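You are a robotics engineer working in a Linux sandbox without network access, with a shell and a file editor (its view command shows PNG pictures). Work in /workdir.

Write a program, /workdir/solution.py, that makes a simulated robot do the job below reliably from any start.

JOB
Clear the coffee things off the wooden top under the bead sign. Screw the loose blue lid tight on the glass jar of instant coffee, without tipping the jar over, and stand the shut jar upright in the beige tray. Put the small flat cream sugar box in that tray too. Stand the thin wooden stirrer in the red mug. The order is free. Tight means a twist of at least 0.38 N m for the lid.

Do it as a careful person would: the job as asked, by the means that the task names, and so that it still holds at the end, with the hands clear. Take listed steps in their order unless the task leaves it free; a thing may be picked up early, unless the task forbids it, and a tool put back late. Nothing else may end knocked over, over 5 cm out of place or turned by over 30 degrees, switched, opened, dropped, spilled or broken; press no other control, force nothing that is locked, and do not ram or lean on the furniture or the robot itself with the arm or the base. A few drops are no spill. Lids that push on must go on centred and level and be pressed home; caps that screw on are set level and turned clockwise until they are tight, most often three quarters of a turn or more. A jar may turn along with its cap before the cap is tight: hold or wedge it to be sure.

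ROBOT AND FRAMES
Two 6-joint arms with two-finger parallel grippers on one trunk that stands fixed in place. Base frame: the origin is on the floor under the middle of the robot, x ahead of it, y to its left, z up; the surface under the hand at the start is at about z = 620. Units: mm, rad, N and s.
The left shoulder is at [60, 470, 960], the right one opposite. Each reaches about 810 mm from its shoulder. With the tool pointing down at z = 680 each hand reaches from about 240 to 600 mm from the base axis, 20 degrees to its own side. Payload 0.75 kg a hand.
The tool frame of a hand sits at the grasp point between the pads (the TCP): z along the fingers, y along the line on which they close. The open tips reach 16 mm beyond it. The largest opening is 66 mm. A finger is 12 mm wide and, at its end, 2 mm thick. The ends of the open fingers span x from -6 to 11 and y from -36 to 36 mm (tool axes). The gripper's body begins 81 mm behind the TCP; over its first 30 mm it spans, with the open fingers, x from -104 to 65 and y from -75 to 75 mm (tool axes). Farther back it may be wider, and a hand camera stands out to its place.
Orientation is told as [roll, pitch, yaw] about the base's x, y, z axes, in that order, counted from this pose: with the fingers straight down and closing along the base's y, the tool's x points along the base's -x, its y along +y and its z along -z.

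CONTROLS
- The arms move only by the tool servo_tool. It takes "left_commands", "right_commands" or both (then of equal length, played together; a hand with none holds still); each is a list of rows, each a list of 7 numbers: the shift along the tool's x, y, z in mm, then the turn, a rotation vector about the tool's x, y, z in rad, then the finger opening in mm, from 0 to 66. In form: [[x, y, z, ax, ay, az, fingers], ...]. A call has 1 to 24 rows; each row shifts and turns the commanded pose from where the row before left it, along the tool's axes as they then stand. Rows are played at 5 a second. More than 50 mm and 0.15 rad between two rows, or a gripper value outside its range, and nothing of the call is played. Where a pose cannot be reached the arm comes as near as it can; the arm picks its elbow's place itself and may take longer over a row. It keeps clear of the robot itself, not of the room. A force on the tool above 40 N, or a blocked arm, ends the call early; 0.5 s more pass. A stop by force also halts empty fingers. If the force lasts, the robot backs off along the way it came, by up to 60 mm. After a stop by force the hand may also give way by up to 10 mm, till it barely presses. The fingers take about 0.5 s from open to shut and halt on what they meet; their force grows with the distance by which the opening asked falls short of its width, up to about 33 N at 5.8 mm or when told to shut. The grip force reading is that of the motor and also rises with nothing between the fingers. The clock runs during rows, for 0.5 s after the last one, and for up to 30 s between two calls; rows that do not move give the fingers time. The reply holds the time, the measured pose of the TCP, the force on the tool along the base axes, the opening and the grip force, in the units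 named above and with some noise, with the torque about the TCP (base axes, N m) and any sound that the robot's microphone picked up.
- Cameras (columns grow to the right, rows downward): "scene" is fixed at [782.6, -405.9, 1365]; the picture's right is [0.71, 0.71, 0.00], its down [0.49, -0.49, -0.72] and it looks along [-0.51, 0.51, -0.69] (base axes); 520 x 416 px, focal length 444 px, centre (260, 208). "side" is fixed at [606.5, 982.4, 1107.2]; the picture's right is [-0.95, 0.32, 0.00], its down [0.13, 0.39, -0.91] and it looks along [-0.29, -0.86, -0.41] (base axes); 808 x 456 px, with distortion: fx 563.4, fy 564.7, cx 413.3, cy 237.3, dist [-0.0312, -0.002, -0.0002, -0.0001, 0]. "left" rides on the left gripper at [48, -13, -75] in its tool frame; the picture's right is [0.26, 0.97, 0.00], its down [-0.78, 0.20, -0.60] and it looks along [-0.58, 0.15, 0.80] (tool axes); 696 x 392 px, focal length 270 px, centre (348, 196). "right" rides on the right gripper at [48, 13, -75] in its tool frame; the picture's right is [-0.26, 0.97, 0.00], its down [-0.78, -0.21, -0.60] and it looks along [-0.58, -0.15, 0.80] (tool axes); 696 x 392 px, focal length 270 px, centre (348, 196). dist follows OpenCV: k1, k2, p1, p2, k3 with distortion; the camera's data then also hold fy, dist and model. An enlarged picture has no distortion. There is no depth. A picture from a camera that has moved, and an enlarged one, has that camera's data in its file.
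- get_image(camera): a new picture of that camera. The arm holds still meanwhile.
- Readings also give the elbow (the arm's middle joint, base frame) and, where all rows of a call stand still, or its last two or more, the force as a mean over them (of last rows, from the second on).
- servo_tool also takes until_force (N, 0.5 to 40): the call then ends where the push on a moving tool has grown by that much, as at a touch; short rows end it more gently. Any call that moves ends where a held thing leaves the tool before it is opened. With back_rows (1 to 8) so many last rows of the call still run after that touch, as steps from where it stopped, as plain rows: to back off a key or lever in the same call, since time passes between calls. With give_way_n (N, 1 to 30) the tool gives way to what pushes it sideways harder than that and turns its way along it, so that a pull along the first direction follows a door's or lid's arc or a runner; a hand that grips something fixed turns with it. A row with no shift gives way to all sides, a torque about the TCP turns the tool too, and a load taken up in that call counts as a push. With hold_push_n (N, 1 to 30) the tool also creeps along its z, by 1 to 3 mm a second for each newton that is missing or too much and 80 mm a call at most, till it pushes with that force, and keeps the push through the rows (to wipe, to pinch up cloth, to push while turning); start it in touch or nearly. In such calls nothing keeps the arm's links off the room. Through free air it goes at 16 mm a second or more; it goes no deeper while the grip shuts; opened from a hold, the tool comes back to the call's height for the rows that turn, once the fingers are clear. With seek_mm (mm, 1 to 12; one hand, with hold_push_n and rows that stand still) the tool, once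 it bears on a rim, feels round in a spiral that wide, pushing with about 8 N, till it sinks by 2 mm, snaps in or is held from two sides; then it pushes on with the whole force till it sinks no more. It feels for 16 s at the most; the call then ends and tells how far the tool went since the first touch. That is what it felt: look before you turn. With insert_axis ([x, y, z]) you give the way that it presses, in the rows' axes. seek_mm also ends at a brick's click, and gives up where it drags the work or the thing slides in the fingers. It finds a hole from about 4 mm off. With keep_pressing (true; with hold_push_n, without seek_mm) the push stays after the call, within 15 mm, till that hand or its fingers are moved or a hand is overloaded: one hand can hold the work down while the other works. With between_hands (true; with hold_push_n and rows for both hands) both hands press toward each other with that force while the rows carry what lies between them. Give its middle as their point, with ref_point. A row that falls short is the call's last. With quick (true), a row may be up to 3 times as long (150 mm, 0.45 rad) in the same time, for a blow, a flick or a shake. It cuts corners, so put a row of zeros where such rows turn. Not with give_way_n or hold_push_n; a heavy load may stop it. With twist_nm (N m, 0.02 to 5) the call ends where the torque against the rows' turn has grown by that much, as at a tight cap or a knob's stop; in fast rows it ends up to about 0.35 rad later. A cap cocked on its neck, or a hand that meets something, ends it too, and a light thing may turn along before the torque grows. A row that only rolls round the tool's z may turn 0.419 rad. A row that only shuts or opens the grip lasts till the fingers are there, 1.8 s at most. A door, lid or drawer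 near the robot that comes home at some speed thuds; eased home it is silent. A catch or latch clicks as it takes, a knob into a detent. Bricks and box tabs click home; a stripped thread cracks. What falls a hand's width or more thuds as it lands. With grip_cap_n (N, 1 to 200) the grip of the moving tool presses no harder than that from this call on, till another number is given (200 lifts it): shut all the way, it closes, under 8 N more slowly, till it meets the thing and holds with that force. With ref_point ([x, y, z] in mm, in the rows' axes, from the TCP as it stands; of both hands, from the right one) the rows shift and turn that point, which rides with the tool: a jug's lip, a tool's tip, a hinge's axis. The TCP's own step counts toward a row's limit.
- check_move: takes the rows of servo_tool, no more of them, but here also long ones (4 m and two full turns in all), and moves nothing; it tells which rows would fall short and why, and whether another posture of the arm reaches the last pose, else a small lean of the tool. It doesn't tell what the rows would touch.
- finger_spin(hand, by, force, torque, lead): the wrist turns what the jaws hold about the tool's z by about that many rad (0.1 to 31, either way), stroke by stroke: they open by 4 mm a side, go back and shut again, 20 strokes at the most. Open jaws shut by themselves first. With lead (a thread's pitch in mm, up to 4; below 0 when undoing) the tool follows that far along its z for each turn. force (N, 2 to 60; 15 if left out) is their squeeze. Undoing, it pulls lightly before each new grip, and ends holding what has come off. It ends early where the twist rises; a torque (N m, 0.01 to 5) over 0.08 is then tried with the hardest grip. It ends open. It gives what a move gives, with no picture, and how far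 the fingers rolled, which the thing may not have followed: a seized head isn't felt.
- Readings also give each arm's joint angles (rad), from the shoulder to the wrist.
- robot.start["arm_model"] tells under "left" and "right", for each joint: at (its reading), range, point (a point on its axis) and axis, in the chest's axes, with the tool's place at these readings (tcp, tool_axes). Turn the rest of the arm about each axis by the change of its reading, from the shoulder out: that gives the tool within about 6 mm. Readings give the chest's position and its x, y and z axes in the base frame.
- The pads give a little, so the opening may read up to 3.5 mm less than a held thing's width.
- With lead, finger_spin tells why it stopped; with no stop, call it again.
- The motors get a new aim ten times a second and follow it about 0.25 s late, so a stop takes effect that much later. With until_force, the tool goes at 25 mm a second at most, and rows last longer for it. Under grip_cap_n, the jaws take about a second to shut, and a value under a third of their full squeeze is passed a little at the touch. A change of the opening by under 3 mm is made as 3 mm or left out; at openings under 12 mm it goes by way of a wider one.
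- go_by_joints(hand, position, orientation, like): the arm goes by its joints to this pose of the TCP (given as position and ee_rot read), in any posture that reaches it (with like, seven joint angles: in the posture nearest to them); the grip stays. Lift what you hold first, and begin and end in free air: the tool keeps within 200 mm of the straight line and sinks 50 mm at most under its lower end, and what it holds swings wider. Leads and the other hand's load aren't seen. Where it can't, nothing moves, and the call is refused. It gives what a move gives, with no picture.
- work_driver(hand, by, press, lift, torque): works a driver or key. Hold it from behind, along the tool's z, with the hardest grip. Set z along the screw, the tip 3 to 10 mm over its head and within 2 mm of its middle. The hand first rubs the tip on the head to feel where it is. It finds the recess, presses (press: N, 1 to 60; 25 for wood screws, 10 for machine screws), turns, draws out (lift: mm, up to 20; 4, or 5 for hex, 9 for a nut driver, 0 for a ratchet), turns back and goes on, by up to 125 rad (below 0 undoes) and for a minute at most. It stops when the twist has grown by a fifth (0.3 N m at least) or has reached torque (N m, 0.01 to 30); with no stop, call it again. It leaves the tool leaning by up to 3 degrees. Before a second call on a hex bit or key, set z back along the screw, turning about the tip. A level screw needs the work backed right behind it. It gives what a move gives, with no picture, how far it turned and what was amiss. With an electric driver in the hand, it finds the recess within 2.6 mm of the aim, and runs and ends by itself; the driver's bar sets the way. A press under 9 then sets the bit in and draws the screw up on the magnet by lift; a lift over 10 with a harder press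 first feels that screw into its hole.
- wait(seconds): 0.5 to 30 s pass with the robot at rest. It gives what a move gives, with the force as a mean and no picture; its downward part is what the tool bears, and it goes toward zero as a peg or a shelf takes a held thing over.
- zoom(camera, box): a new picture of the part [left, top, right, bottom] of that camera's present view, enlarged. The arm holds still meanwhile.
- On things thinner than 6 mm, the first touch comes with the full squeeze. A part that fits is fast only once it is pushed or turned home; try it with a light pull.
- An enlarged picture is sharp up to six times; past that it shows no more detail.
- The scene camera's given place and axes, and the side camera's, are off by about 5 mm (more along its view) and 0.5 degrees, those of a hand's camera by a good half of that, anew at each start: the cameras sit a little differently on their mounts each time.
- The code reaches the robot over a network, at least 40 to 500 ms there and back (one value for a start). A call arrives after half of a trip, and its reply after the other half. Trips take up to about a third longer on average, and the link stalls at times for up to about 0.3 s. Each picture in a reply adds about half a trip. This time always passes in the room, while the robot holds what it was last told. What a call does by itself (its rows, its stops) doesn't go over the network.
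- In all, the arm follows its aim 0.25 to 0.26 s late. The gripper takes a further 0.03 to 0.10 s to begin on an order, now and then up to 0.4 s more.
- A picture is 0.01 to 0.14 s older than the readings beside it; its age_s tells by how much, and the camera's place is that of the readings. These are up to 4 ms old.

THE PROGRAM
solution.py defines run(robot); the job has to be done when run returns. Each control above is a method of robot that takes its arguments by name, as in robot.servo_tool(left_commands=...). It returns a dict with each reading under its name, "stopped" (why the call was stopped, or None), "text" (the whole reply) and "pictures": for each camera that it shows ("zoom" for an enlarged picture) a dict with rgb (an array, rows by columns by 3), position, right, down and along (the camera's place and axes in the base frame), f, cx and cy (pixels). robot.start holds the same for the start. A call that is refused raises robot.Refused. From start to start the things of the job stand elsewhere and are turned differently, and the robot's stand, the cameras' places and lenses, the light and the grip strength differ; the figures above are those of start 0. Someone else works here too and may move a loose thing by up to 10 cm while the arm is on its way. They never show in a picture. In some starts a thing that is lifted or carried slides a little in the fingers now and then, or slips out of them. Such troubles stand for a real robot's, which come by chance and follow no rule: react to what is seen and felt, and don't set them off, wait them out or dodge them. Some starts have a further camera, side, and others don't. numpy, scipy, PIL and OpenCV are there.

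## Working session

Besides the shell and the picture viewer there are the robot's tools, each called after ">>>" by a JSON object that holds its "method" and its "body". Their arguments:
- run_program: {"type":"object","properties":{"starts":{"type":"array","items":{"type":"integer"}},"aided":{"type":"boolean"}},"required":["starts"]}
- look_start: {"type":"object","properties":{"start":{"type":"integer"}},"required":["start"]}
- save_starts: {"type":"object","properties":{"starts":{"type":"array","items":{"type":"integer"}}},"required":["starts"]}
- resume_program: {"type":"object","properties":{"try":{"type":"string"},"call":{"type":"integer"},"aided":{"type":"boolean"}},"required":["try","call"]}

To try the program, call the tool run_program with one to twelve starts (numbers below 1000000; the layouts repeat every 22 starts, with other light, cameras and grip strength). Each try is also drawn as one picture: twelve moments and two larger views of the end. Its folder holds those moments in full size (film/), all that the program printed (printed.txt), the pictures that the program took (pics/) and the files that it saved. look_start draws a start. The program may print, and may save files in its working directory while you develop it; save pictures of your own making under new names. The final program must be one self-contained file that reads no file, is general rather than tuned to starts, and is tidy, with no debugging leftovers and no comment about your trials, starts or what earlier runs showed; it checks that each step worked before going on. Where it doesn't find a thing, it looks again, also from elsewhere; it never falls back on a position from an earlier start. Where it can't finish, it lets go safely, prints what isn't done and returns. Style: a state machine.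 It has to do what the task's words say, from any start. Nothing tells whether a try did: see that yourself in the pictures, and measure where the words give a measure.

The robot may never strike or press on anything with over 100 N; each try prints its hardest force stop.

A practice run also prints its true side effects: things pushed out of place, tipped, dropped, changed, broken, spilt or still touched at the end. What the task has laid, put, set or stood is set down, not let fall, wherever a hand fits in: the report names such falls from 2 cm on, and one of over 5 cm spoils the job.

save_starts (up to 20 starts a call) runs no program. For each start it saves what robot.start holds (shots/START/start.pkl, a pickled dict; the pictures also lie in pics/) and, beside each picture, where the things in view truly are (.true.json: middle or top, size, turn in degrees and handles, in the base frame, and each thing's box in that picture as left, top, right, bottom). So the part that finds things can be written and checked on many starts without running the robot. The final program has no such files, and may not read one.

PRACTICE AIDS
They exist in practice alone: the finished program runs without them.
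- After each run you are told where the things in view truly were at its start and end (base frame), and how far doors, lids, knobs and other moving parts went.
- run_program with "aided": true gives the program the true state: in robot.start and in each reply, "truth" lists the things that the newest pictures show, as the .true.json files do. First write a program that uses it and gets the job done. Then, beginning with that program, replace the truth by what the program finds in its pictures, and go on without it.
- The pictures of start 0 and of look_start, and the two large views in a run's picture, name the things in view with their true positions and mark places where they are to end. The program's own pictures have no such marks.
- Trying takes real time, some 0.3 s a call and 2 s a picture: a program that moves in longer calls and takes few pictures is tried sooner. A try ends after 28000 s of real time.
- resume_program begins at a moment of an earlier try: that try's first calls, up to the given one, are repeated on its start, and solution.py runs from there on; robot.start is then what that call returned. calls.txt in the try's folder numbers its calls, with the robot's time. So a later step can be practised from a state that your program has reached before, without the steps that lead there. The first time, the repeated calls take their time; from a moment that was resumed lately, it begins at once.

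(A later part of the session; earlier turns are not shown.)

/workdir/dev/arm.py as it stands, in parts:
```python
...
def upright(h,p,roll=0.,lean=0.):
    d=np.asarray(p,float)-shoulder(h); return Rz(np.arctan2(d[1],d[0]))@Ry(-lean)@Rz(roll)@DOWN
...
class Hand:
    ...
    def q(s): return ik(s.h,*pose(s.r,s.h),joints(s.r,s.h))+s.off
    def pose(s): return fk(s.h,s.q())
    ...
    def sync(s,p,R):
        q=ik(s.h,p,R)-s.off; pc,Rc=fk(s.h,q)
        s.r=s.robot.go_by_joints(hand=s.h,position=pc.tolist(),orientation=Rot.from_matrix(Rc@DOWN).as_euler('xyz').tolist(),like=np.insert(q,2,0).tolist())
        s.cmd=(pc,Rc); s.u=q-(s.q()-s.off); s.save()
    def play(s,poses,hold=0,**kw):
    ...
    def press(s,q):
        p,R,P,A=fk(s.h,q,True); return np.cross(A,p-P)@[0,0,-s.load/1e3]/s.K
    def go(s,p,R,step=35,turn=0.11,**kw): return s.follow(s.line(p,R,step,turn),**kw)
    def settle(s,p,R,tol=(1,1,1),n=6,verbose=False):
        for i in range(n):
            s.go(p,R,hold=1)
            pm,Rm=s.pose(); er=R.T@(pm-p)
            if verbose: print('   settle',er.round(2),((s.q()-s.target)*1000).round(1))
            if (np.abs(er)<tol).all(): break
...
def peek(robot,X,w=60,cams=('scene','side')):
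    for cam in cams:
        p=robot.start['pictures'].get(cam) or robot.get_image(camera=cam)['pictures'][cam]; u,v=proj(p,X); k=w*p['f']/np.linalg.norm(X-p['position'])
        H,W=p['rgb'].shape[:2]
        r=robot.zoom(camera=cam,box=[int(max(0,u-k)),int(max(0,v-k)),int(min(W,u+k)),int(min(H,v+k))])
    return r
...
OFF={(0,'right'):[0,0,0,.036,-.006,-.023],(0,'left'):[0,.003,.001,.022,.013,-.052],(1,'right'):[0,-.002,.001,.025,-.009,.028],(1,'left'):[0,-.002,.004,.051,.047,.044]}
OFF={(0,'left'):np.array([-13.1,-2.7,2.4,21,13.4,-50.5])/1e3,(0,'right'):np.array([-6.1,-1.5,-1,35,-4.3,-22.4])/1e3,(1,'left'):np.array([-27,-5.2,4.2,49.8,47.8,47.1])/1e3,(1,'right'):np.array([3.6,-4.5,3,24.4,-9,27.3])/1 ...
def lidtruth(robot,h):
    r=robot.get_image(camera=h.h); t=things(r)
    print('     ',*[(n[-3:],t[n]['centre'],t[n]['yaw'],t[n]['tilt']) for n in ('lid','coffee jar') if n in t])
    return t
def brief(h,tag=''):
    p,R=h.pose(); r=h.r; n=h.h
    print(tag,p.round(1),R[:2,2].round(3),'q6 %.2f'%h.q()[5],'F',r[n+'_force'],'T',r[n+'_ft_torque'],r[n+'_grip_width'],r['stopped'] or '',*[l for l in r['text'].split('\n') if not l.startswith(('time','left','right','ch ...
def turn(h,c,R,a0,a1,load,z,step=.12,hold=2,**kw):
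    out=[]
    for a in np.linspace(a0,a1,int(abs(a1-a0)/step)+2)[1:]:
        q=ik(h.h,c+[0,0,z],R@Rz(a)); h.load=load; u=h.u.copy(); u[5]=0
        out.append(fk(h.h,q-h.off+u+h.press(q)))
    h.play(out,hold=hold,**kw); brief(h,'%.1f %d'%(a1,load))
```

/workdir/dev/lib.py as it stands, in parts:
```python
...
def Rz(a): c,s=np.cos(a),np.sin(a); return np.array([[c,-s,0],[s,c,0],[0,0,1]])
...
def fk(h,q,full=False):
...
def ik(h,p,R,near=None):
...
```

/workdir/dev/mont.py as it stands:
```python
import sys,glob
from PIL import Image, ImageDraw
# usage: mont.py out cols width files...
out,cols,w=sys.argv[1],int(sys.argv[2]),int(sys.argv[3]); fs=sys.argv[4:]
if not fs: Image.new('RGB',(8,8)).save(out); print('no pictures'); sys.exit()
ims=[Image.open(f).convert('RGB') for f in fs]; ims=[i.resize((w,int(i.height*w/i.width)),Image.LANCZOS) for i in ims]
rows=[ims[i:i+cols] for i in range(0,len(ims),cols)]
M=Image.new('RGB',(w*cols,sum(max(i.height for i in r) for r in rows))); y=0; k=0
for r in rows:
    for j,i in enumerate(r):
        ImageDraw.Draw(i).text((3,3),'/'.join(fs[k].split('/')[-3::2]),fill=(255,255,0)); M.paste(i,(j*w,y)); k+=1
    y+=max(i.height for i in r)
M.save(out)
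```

View /workdir/dev/t.png

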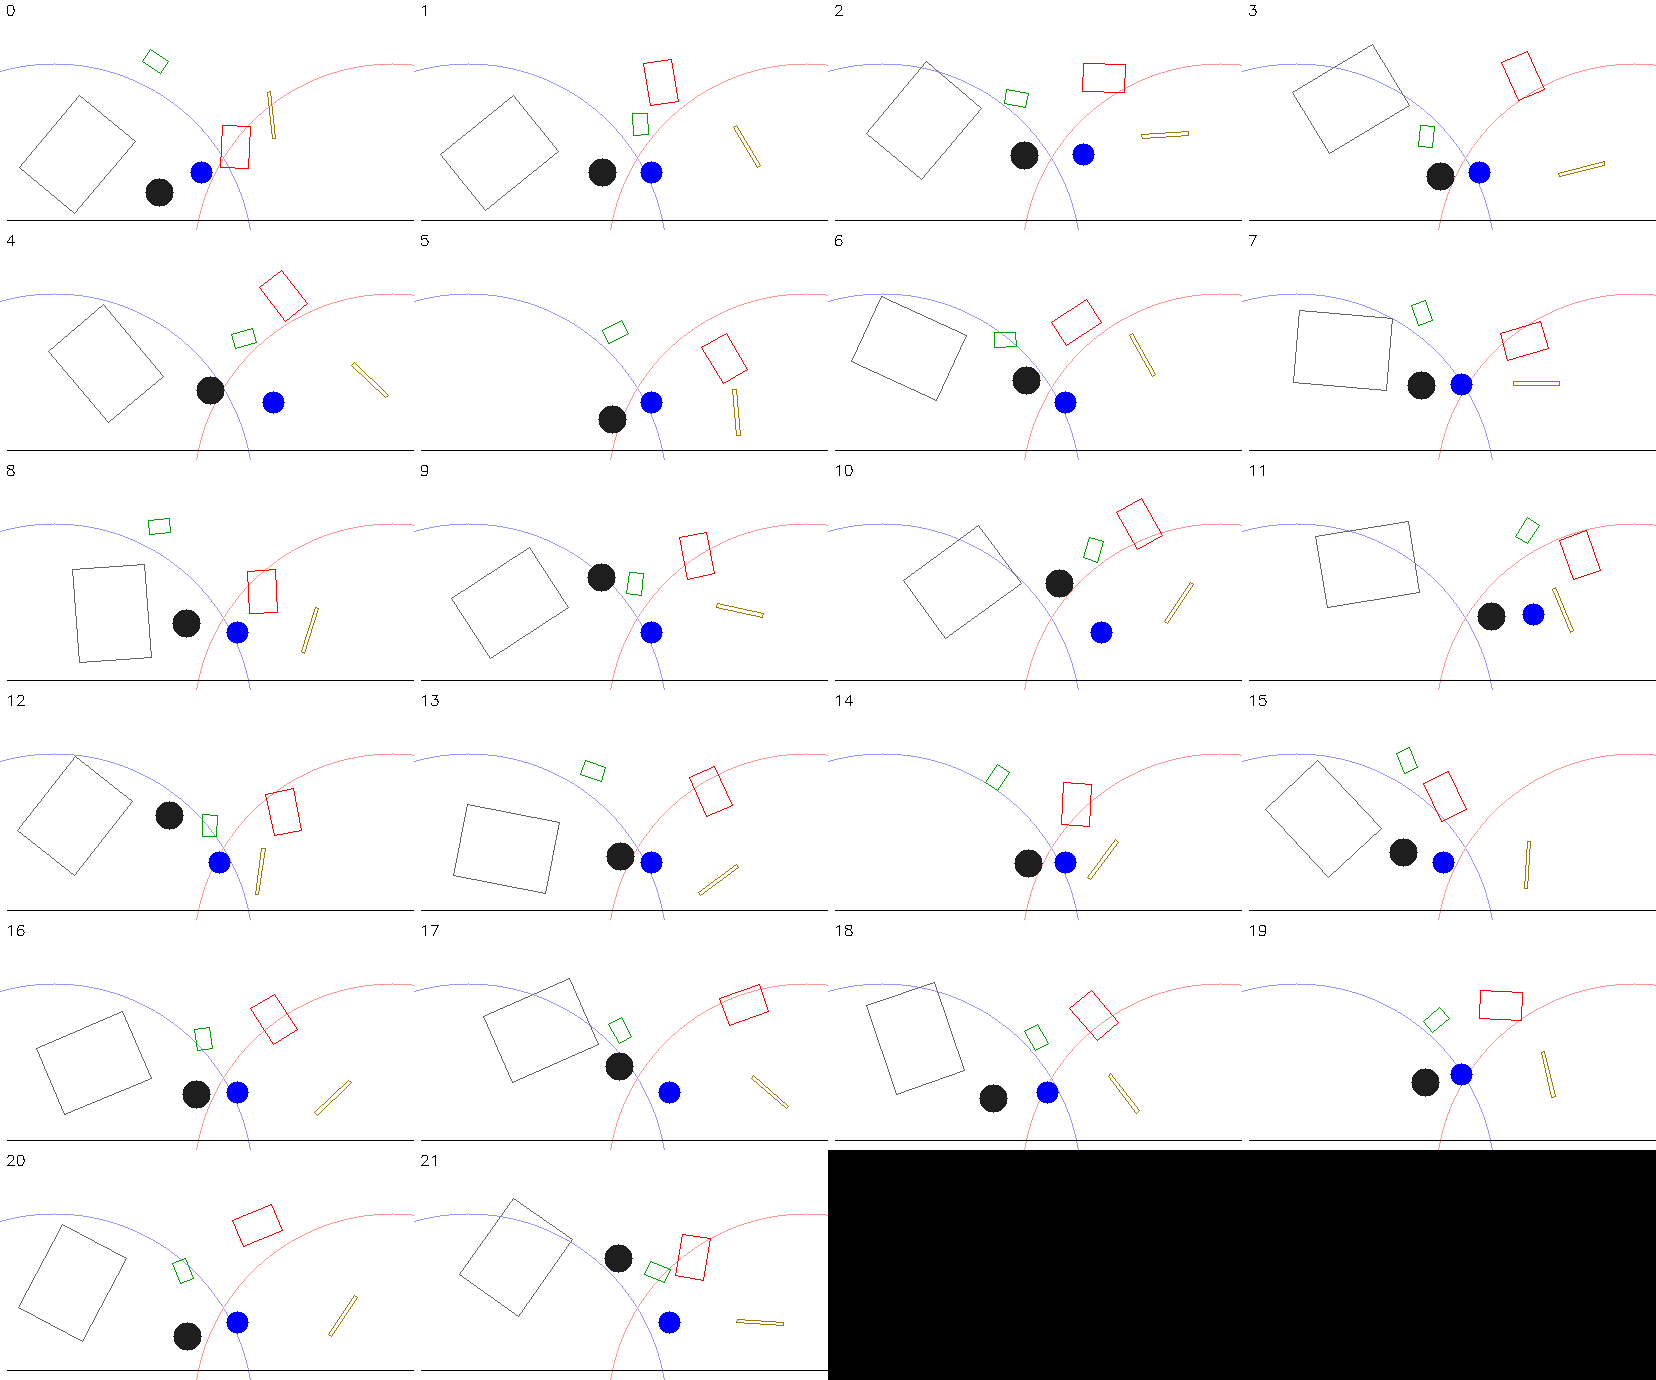

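```bash
cd /workdir; cat runs/029_start0/solution.py; echo -----; cat runs/031_start0/solution.py; echo ----; cat runs/032_start0/solution.py; tail -32 runs/031_start0/printed.txt | cut -c1-260; tail -22 runs/032_start0/printed.txt | cut -c1-260; sed -n '28,64p' runs/031_start0/calls.txt | cut -c1-150
```

```text
import sys; sys.path.insert(0,'/workdir/dev')
from arm import *
Hand.src='025_start0'
def run(robot):
    h=Hand(robot,'left',OFF[0,'left']); g=Hand(robot,'right',OFF[0,'right'])
    c=np.array([364,189,0.]); R=upright(h.h,c,roll=2.7)
    h.load=-5; h.go(h.pose()[0]+[0,0,12],h.pose()[1],step=4); h.go(c+[0,0,795],R); h.load=0; h.go(c+[0,0,783.5],R,step=3,learn=False)
    turn(h,c,R,0,.5,8,783.5); t=lidtruth(robot,h)
    jar=np.array(t['coffee jar']['centre'])*[1,1,0]; Rg=upright('right',jar,lean=1.3); ax=Rg[:,2]*[1,1,0]; ax/=np.linalg.norm(ax)
    def at(s,z): return jar+[0,0,z]-ax*s-Rg[:,2]*16,Rg
    g.sync(jar+[0,0,900]-ax*200,upright('right',jar,lean=.3)); brief(g,'sync')
    g.go(*at(90,830)); g.go(*at(60,690)); brief(g,'right'); print(g.q())
    g.settle(*at(35,690),tol=(2,1,1)); brief(g,'near')
    peek(robot,jar+[0,-40,730.],w=150); robot.get_image(camera='right')
    for s in (28,25,22,19,16,13):
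        g.go(*at(s,690),learn=False); brief(g,s); print('   s',((jar-g.pose()[0]-16*g.pose()[1][:,2])@ax).round(1),end=''); lidtruth(robot,h)
    peek(robot,jar+[0,-20,700.],w=80); robot.get_image(camera='right')
-----
import sys; sys.path.insert(0,'/workdir/dev')
from arm import *
Hand.src='029_start0'
def run(robot):
    h=Hand(robot,'left',OFF[0,'left']); g=Hand(robot,'right',OFF[0,'right'])
    t=lidtruth(robot,h)
    jar=np.array(t['coffee jar']['centre'])*[1,1,0]; Rg=upright('right',jar,lean=1.35); ax=Rg[:,2]*[1,1,0]; ax/=np.linalg.norm(ax)
    def at(s,z): return jar+[0,0,z]-ax*s-Rg[:,2]*16,Rg
    g.sync(jar+[0,0,900]-ax*200,upright('right',jar,lean=.3))
    g.go(*at(90,830)); g.go(*at(50,752)); print(g.q())
    g.settle(*at(40,752),tol=(2,1,1)); brief(g,'near')
    for s in (25,20,15,10,5):
        g.settle(*at(s,752),tol=(1,1,1),n=2); brief(g,s); print('   s',((jar-g.pose()[0]-16*g.pose()[1][:,2])@ax).round(1),end=''); lidtruth(robot,h)
        g.grip(0,1,grip_cap_n=6); brief(g,'  shut'); g.grip(66,1)
    peek(robot,jar+[0,-20,760.],w=70); robot.get_image(camera='right')
----
import sys; sys.path.insert(0,'/workdir/dev')
from arm import *
Hand.src='031_start0'
def run(robot):
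    h=Hand(robot,'left',OFF[0,'left']); g=Hand(robot,'right',OFF[0,'right'])
    c=h.pose()[0]*[1,1,0]; R=upright(h.h,c,roll=2.7); a=.5
    for cap in (8,8,8,15,15,200,200):
        g.grip(0,1,grip_cap_n=cap); brief(g,'cap %d'%cap)
        turn(h,c,R,a,a+.12,8,783.5,step=.04,hold=0); a+=.12; print('    e6 %.3f'%(h.q()-h.off-ik(h.h,*h.cmd))[5],h.r['right_ft_torque'],h.r['right_grip_width'],h.r['right_grip_force'],end=''); lidtruth(robot,h)
    peek(robot,c+[0,-20,760.],w=70)
      ('lid', [366.0, 192.0, 774.0], 55.0, 0) ('jar', [366.0, 192.0, 702.0], -85.0, 0)
[ 1.137  1.095  1.432 -0.    -0.728  0.002]
near [342.9 141.7 754.5] [0.407 0.886] q6 -0.00 F [-1.4, -4.9, -5.5] T [0.2, -0.1, 0.07] 66.1 
25 [346.2 154.9 752.1] [0.405 0.886] q6 0.00 F [6.5, 14.5, -13.5] T [0.3, -0.13, -0.06] 66.1 
   s 26.4      ('lid', [366.0, 192.0, 774.0], 56.0, 0) ('jar', [367.0, 192.0, 702.0], -85.0, 0)
  shut [346.4 154.6 752.4] [0.405 0.885] q6 0.00 F [3.6, 11.3, -4.2] T [-0.45, 0.21, -0.1] 37.4 
20 [350.6 160.1 755.7] [0.41  0.885] q6 -0.00 F [-9.7, -18.3, 10.2] T [0.35, -0.07, -0.06] 66.1 
   s 19.8      ('lid', [366.0, 192.0, 774.0], 56.0, 0) ('jar', [367.0, 192.0, 702.0], -84.0, 0)
  shut [349.4 161.  755.5] [0.405 0.887] q6 0.00 F [-6.8, -12.4, 7.1] T [0.3, -0.09, -0.08] 48.1 
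15 [353.8 164.9 755.6] [0.408 0.886] q6 0.00 F [-8.8, -19.3, 9.0] T [0.39, -0.07, -0.1] 66.1 
   s 14.1      ('lid', [367.0, 192.0, 774.0], 56.0, 0) ('jar', [367.0, 192.0, 701.0], -84.0, 0)
  shut [351.5 166.1 755.6] [0.404 0.888] q6 0.00 F [-8.2, -16.0, 9.6] T [0.1, 0.02, -0.07] 59.2 
10 [354.5 168.7 755.2] [0.412 0.885] q6 -0.01 F [-8.7, -19.7, 11.2] T [0.36, -0.18, 0.12] 66.1 
   s 10.3      ('lid', [367.0, 192.0, 774.0], 56.0, 0) ('jar', [367.0, 192.0, 701.0], -84.0, 0)
  shut [353.2 169.6 755.4] [0.406 0.887] q6 -0.00 F [-9.4, -17.3, 10.0] T [0.34, -0.12, 0.03] 62.6 
5 [355.5 174.1 755.1] [0.406 0.888] q6 0.00 F [-11.5, -20.1, 11.9] T [0.39, -0.1, 0.05] 65.8 
   s 5.0      ('lid', [367.0, 192.0, 774.0], 56.0, 0) ('jar', [367.0, 192.0, 701.0], -84.0, 0)
  shut [355.6 174.6 755. ] [0.406 0.888] q6 -0.00 F [-13.6, -24.1, 13.6] T [0.22, -0.01, 0.03] 65.5 
cap 8 [353.1 169.8 755.4] [0.406 0.887] q6 -0.00 F [-9.9, -17.5, 10.2] T [0.31, -0.15, 0.03] 62.6 
0.6 8 [365.2 192.6 783. ] [-0.002 -0.   ] q6 2.10 F [3.4, -3.1, 12.0] T [0.07, 0.09, 0.24] 63.2 
    e6 0.022 [0.15, -0.12, -0.09] 62.6 7.9      ('lid', [367.0, 192.0, 774.0], 50.0, 0) ('jar', [367.0, 192.0, 702.0], -84.0, 0)
cap 8 [353.2 170.  755.4] [0.407 0.887] q6 -0.00 F [-7.5, -14.7, 9.1] T [0.18, -0.13, -0.11] 62.6 
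0.7 8 [366.  194.1 783.1] [-0.002  0.   ] q6 1.98 F [2.4, -1.6, 16.3] T [-0.22, -0.2, 0.32] 63.2 
    e6 0.025 [0.16, -0.01, -0.15] 61.8 5.4      ('lid', [367.0, 194.0, 774.0], 44.0, 0) ('jar', [367.0, 194.0, 702.0], -88.0, 0)
cap 8 [353.2 170.4 755.6] [0.406 0.888] q6 0.00 F [-9.8, -18.3, 11.4] T [0.04, 0.02, 0.08] 60.6 
0.9 8 [366.5 196.7 783. ] [0.001 0.004] q6 1.86 F [-0.6, 2.0, 14.7] T [-0.08, 0.07, 0.24] 63.2 
    e6 0.025 [-0.41, 0.14, 0.07] 57.4 7.4      ('lid', [368.0, 197.0, 774.0], 37.0, 0) ('jar', [368.0, 197.0, 701.0], -94.0, 0)
cap 15 [353.5 170.6 756. ] [0.405 0.889] q6 0.01 F [-4.0, -8.0, 7.0] T [-0.15, 0.19, 0.08] 56.5 
1.0 8 [368.1 199.3 782.8] [-0.001  0.007] q6 1.75 F [6.9, -0.3, 18.4] T [0.24, 0.59, 0.4] 63.2 
    e6 0.029 [-0.09, 0.11, 0.04] 52.8 12.1      ('lid', [370.0, 199.0, 774.0], 31.0, 0) ('jar', [370.0, 199.0, 701.0], -99.0, 0)
cap 15 [353.8 170.7 756.2] [0.41  0.887] q6 -0.00 F [-5.2, -7.2, 6.1] T [-0.12, 0.17, -0.01] 52.8 
1.1 8 [369.5 201.2 782.7] [0.001 0.008] q6 1.62 F [3.6, 4.4, 16.2] T [0.0, -0.04, 0.26] 63.2 
    e6 0.016 [0.33, -0.16, 0.07] 49.6 10.5      ('lid', [371.0, 201.0, 774.0], 24.0, 0) ('jar', [371.0, 201.0, 701.0], -104.0, 0)
cap 200 [361.1 168.2 760.1] [0.416 0.886] q6 0.00 F [-1.3, -6.8, 1.2] T [0.37, -0.13, -0.11] 0.0 stopped in row 1 (right hand): the force on the tool passed its limit at 41 N (the readings are from after the stop); the commanded pose is now the measured one st
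1.2 8 [376.2 210.3 782.6] [0.009 0.021] q6 1.49 F [0.3, 7.4, -1.8] T [-0.26, -0.71, 0.08] 63.2  stops so far: 1, the hardest at 41 N
    e6 0.007 [0.1, -0.03, -0.03] 0.0 25.6      ('lid', [379.0, 210.0, 774.0], 17.0, 0) ('jar', [379.0, 210.0, 702.0], -112.0, 0)
cap 200 [358.8 169.6 759.8] [0.413 0.888] q6 -0.00 F [0.3, -3.8, 0.6] T [0.13, -0.09, 0.0] 0.0  stops so far: 1, the hardest at 41 N
1.3 8 [376.4 210.1 782.7] [0.009 0.021] q6 1.36 F [-3.0, 8.4, -2.0] T [-0.12, -0.73, -0.01] 63.2  stops so far: 1, the hardest at 41 N
    e6 0.000 [0.14, 0.0, -0.05] 0.0 26.2      ('lid', [379.0, 210.0, 774.0], 9.0, 0) ('jar', [379.0, 210.0, 702.0], -119.0, 0)
28 51.5 s get_image
29 53.4 s servo_tool
30 55.1 s servo_tool
31 56.2 s servo_tool
32 58.0 s servo_tool
33 60.1 s servo_tool
34 60.3 s get_image
35 62.0 s go_by_joints
36 64.9 s servo_tool
37 66.2 s servo_tool
38 67.3 s servo_tool
39 68.5 s servo_tool
40 69.6 s servo_tool
41 70.7 s servo_tool
42 71.8 s servo_tool
43 72.9 s servo_tool
44 73.1 s get_image
45 75.9 s servo_tool
46 77.0 s servo_tool
47 78.0 s servo_tool
48 78.2 s get_image
49 80.6 s servo_tool
50 81.7 s servo_tool
51 82.8 s servo_tool
52 83.0 s get_image
53 84.5 s servo_tool
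54 85.5 s servo_tool
55 86.5 s servo_tool
56 86.7 s get_image
57 87.9 s servo_tool
58 89.3 s servo_tool
59 90.4 s servo_tool
60 91.5 s servo_tool
61 91.6 s get_image
62 93.3 s servo_tool
63 94.2 s servo_tool
64 94.4 s get_image
```

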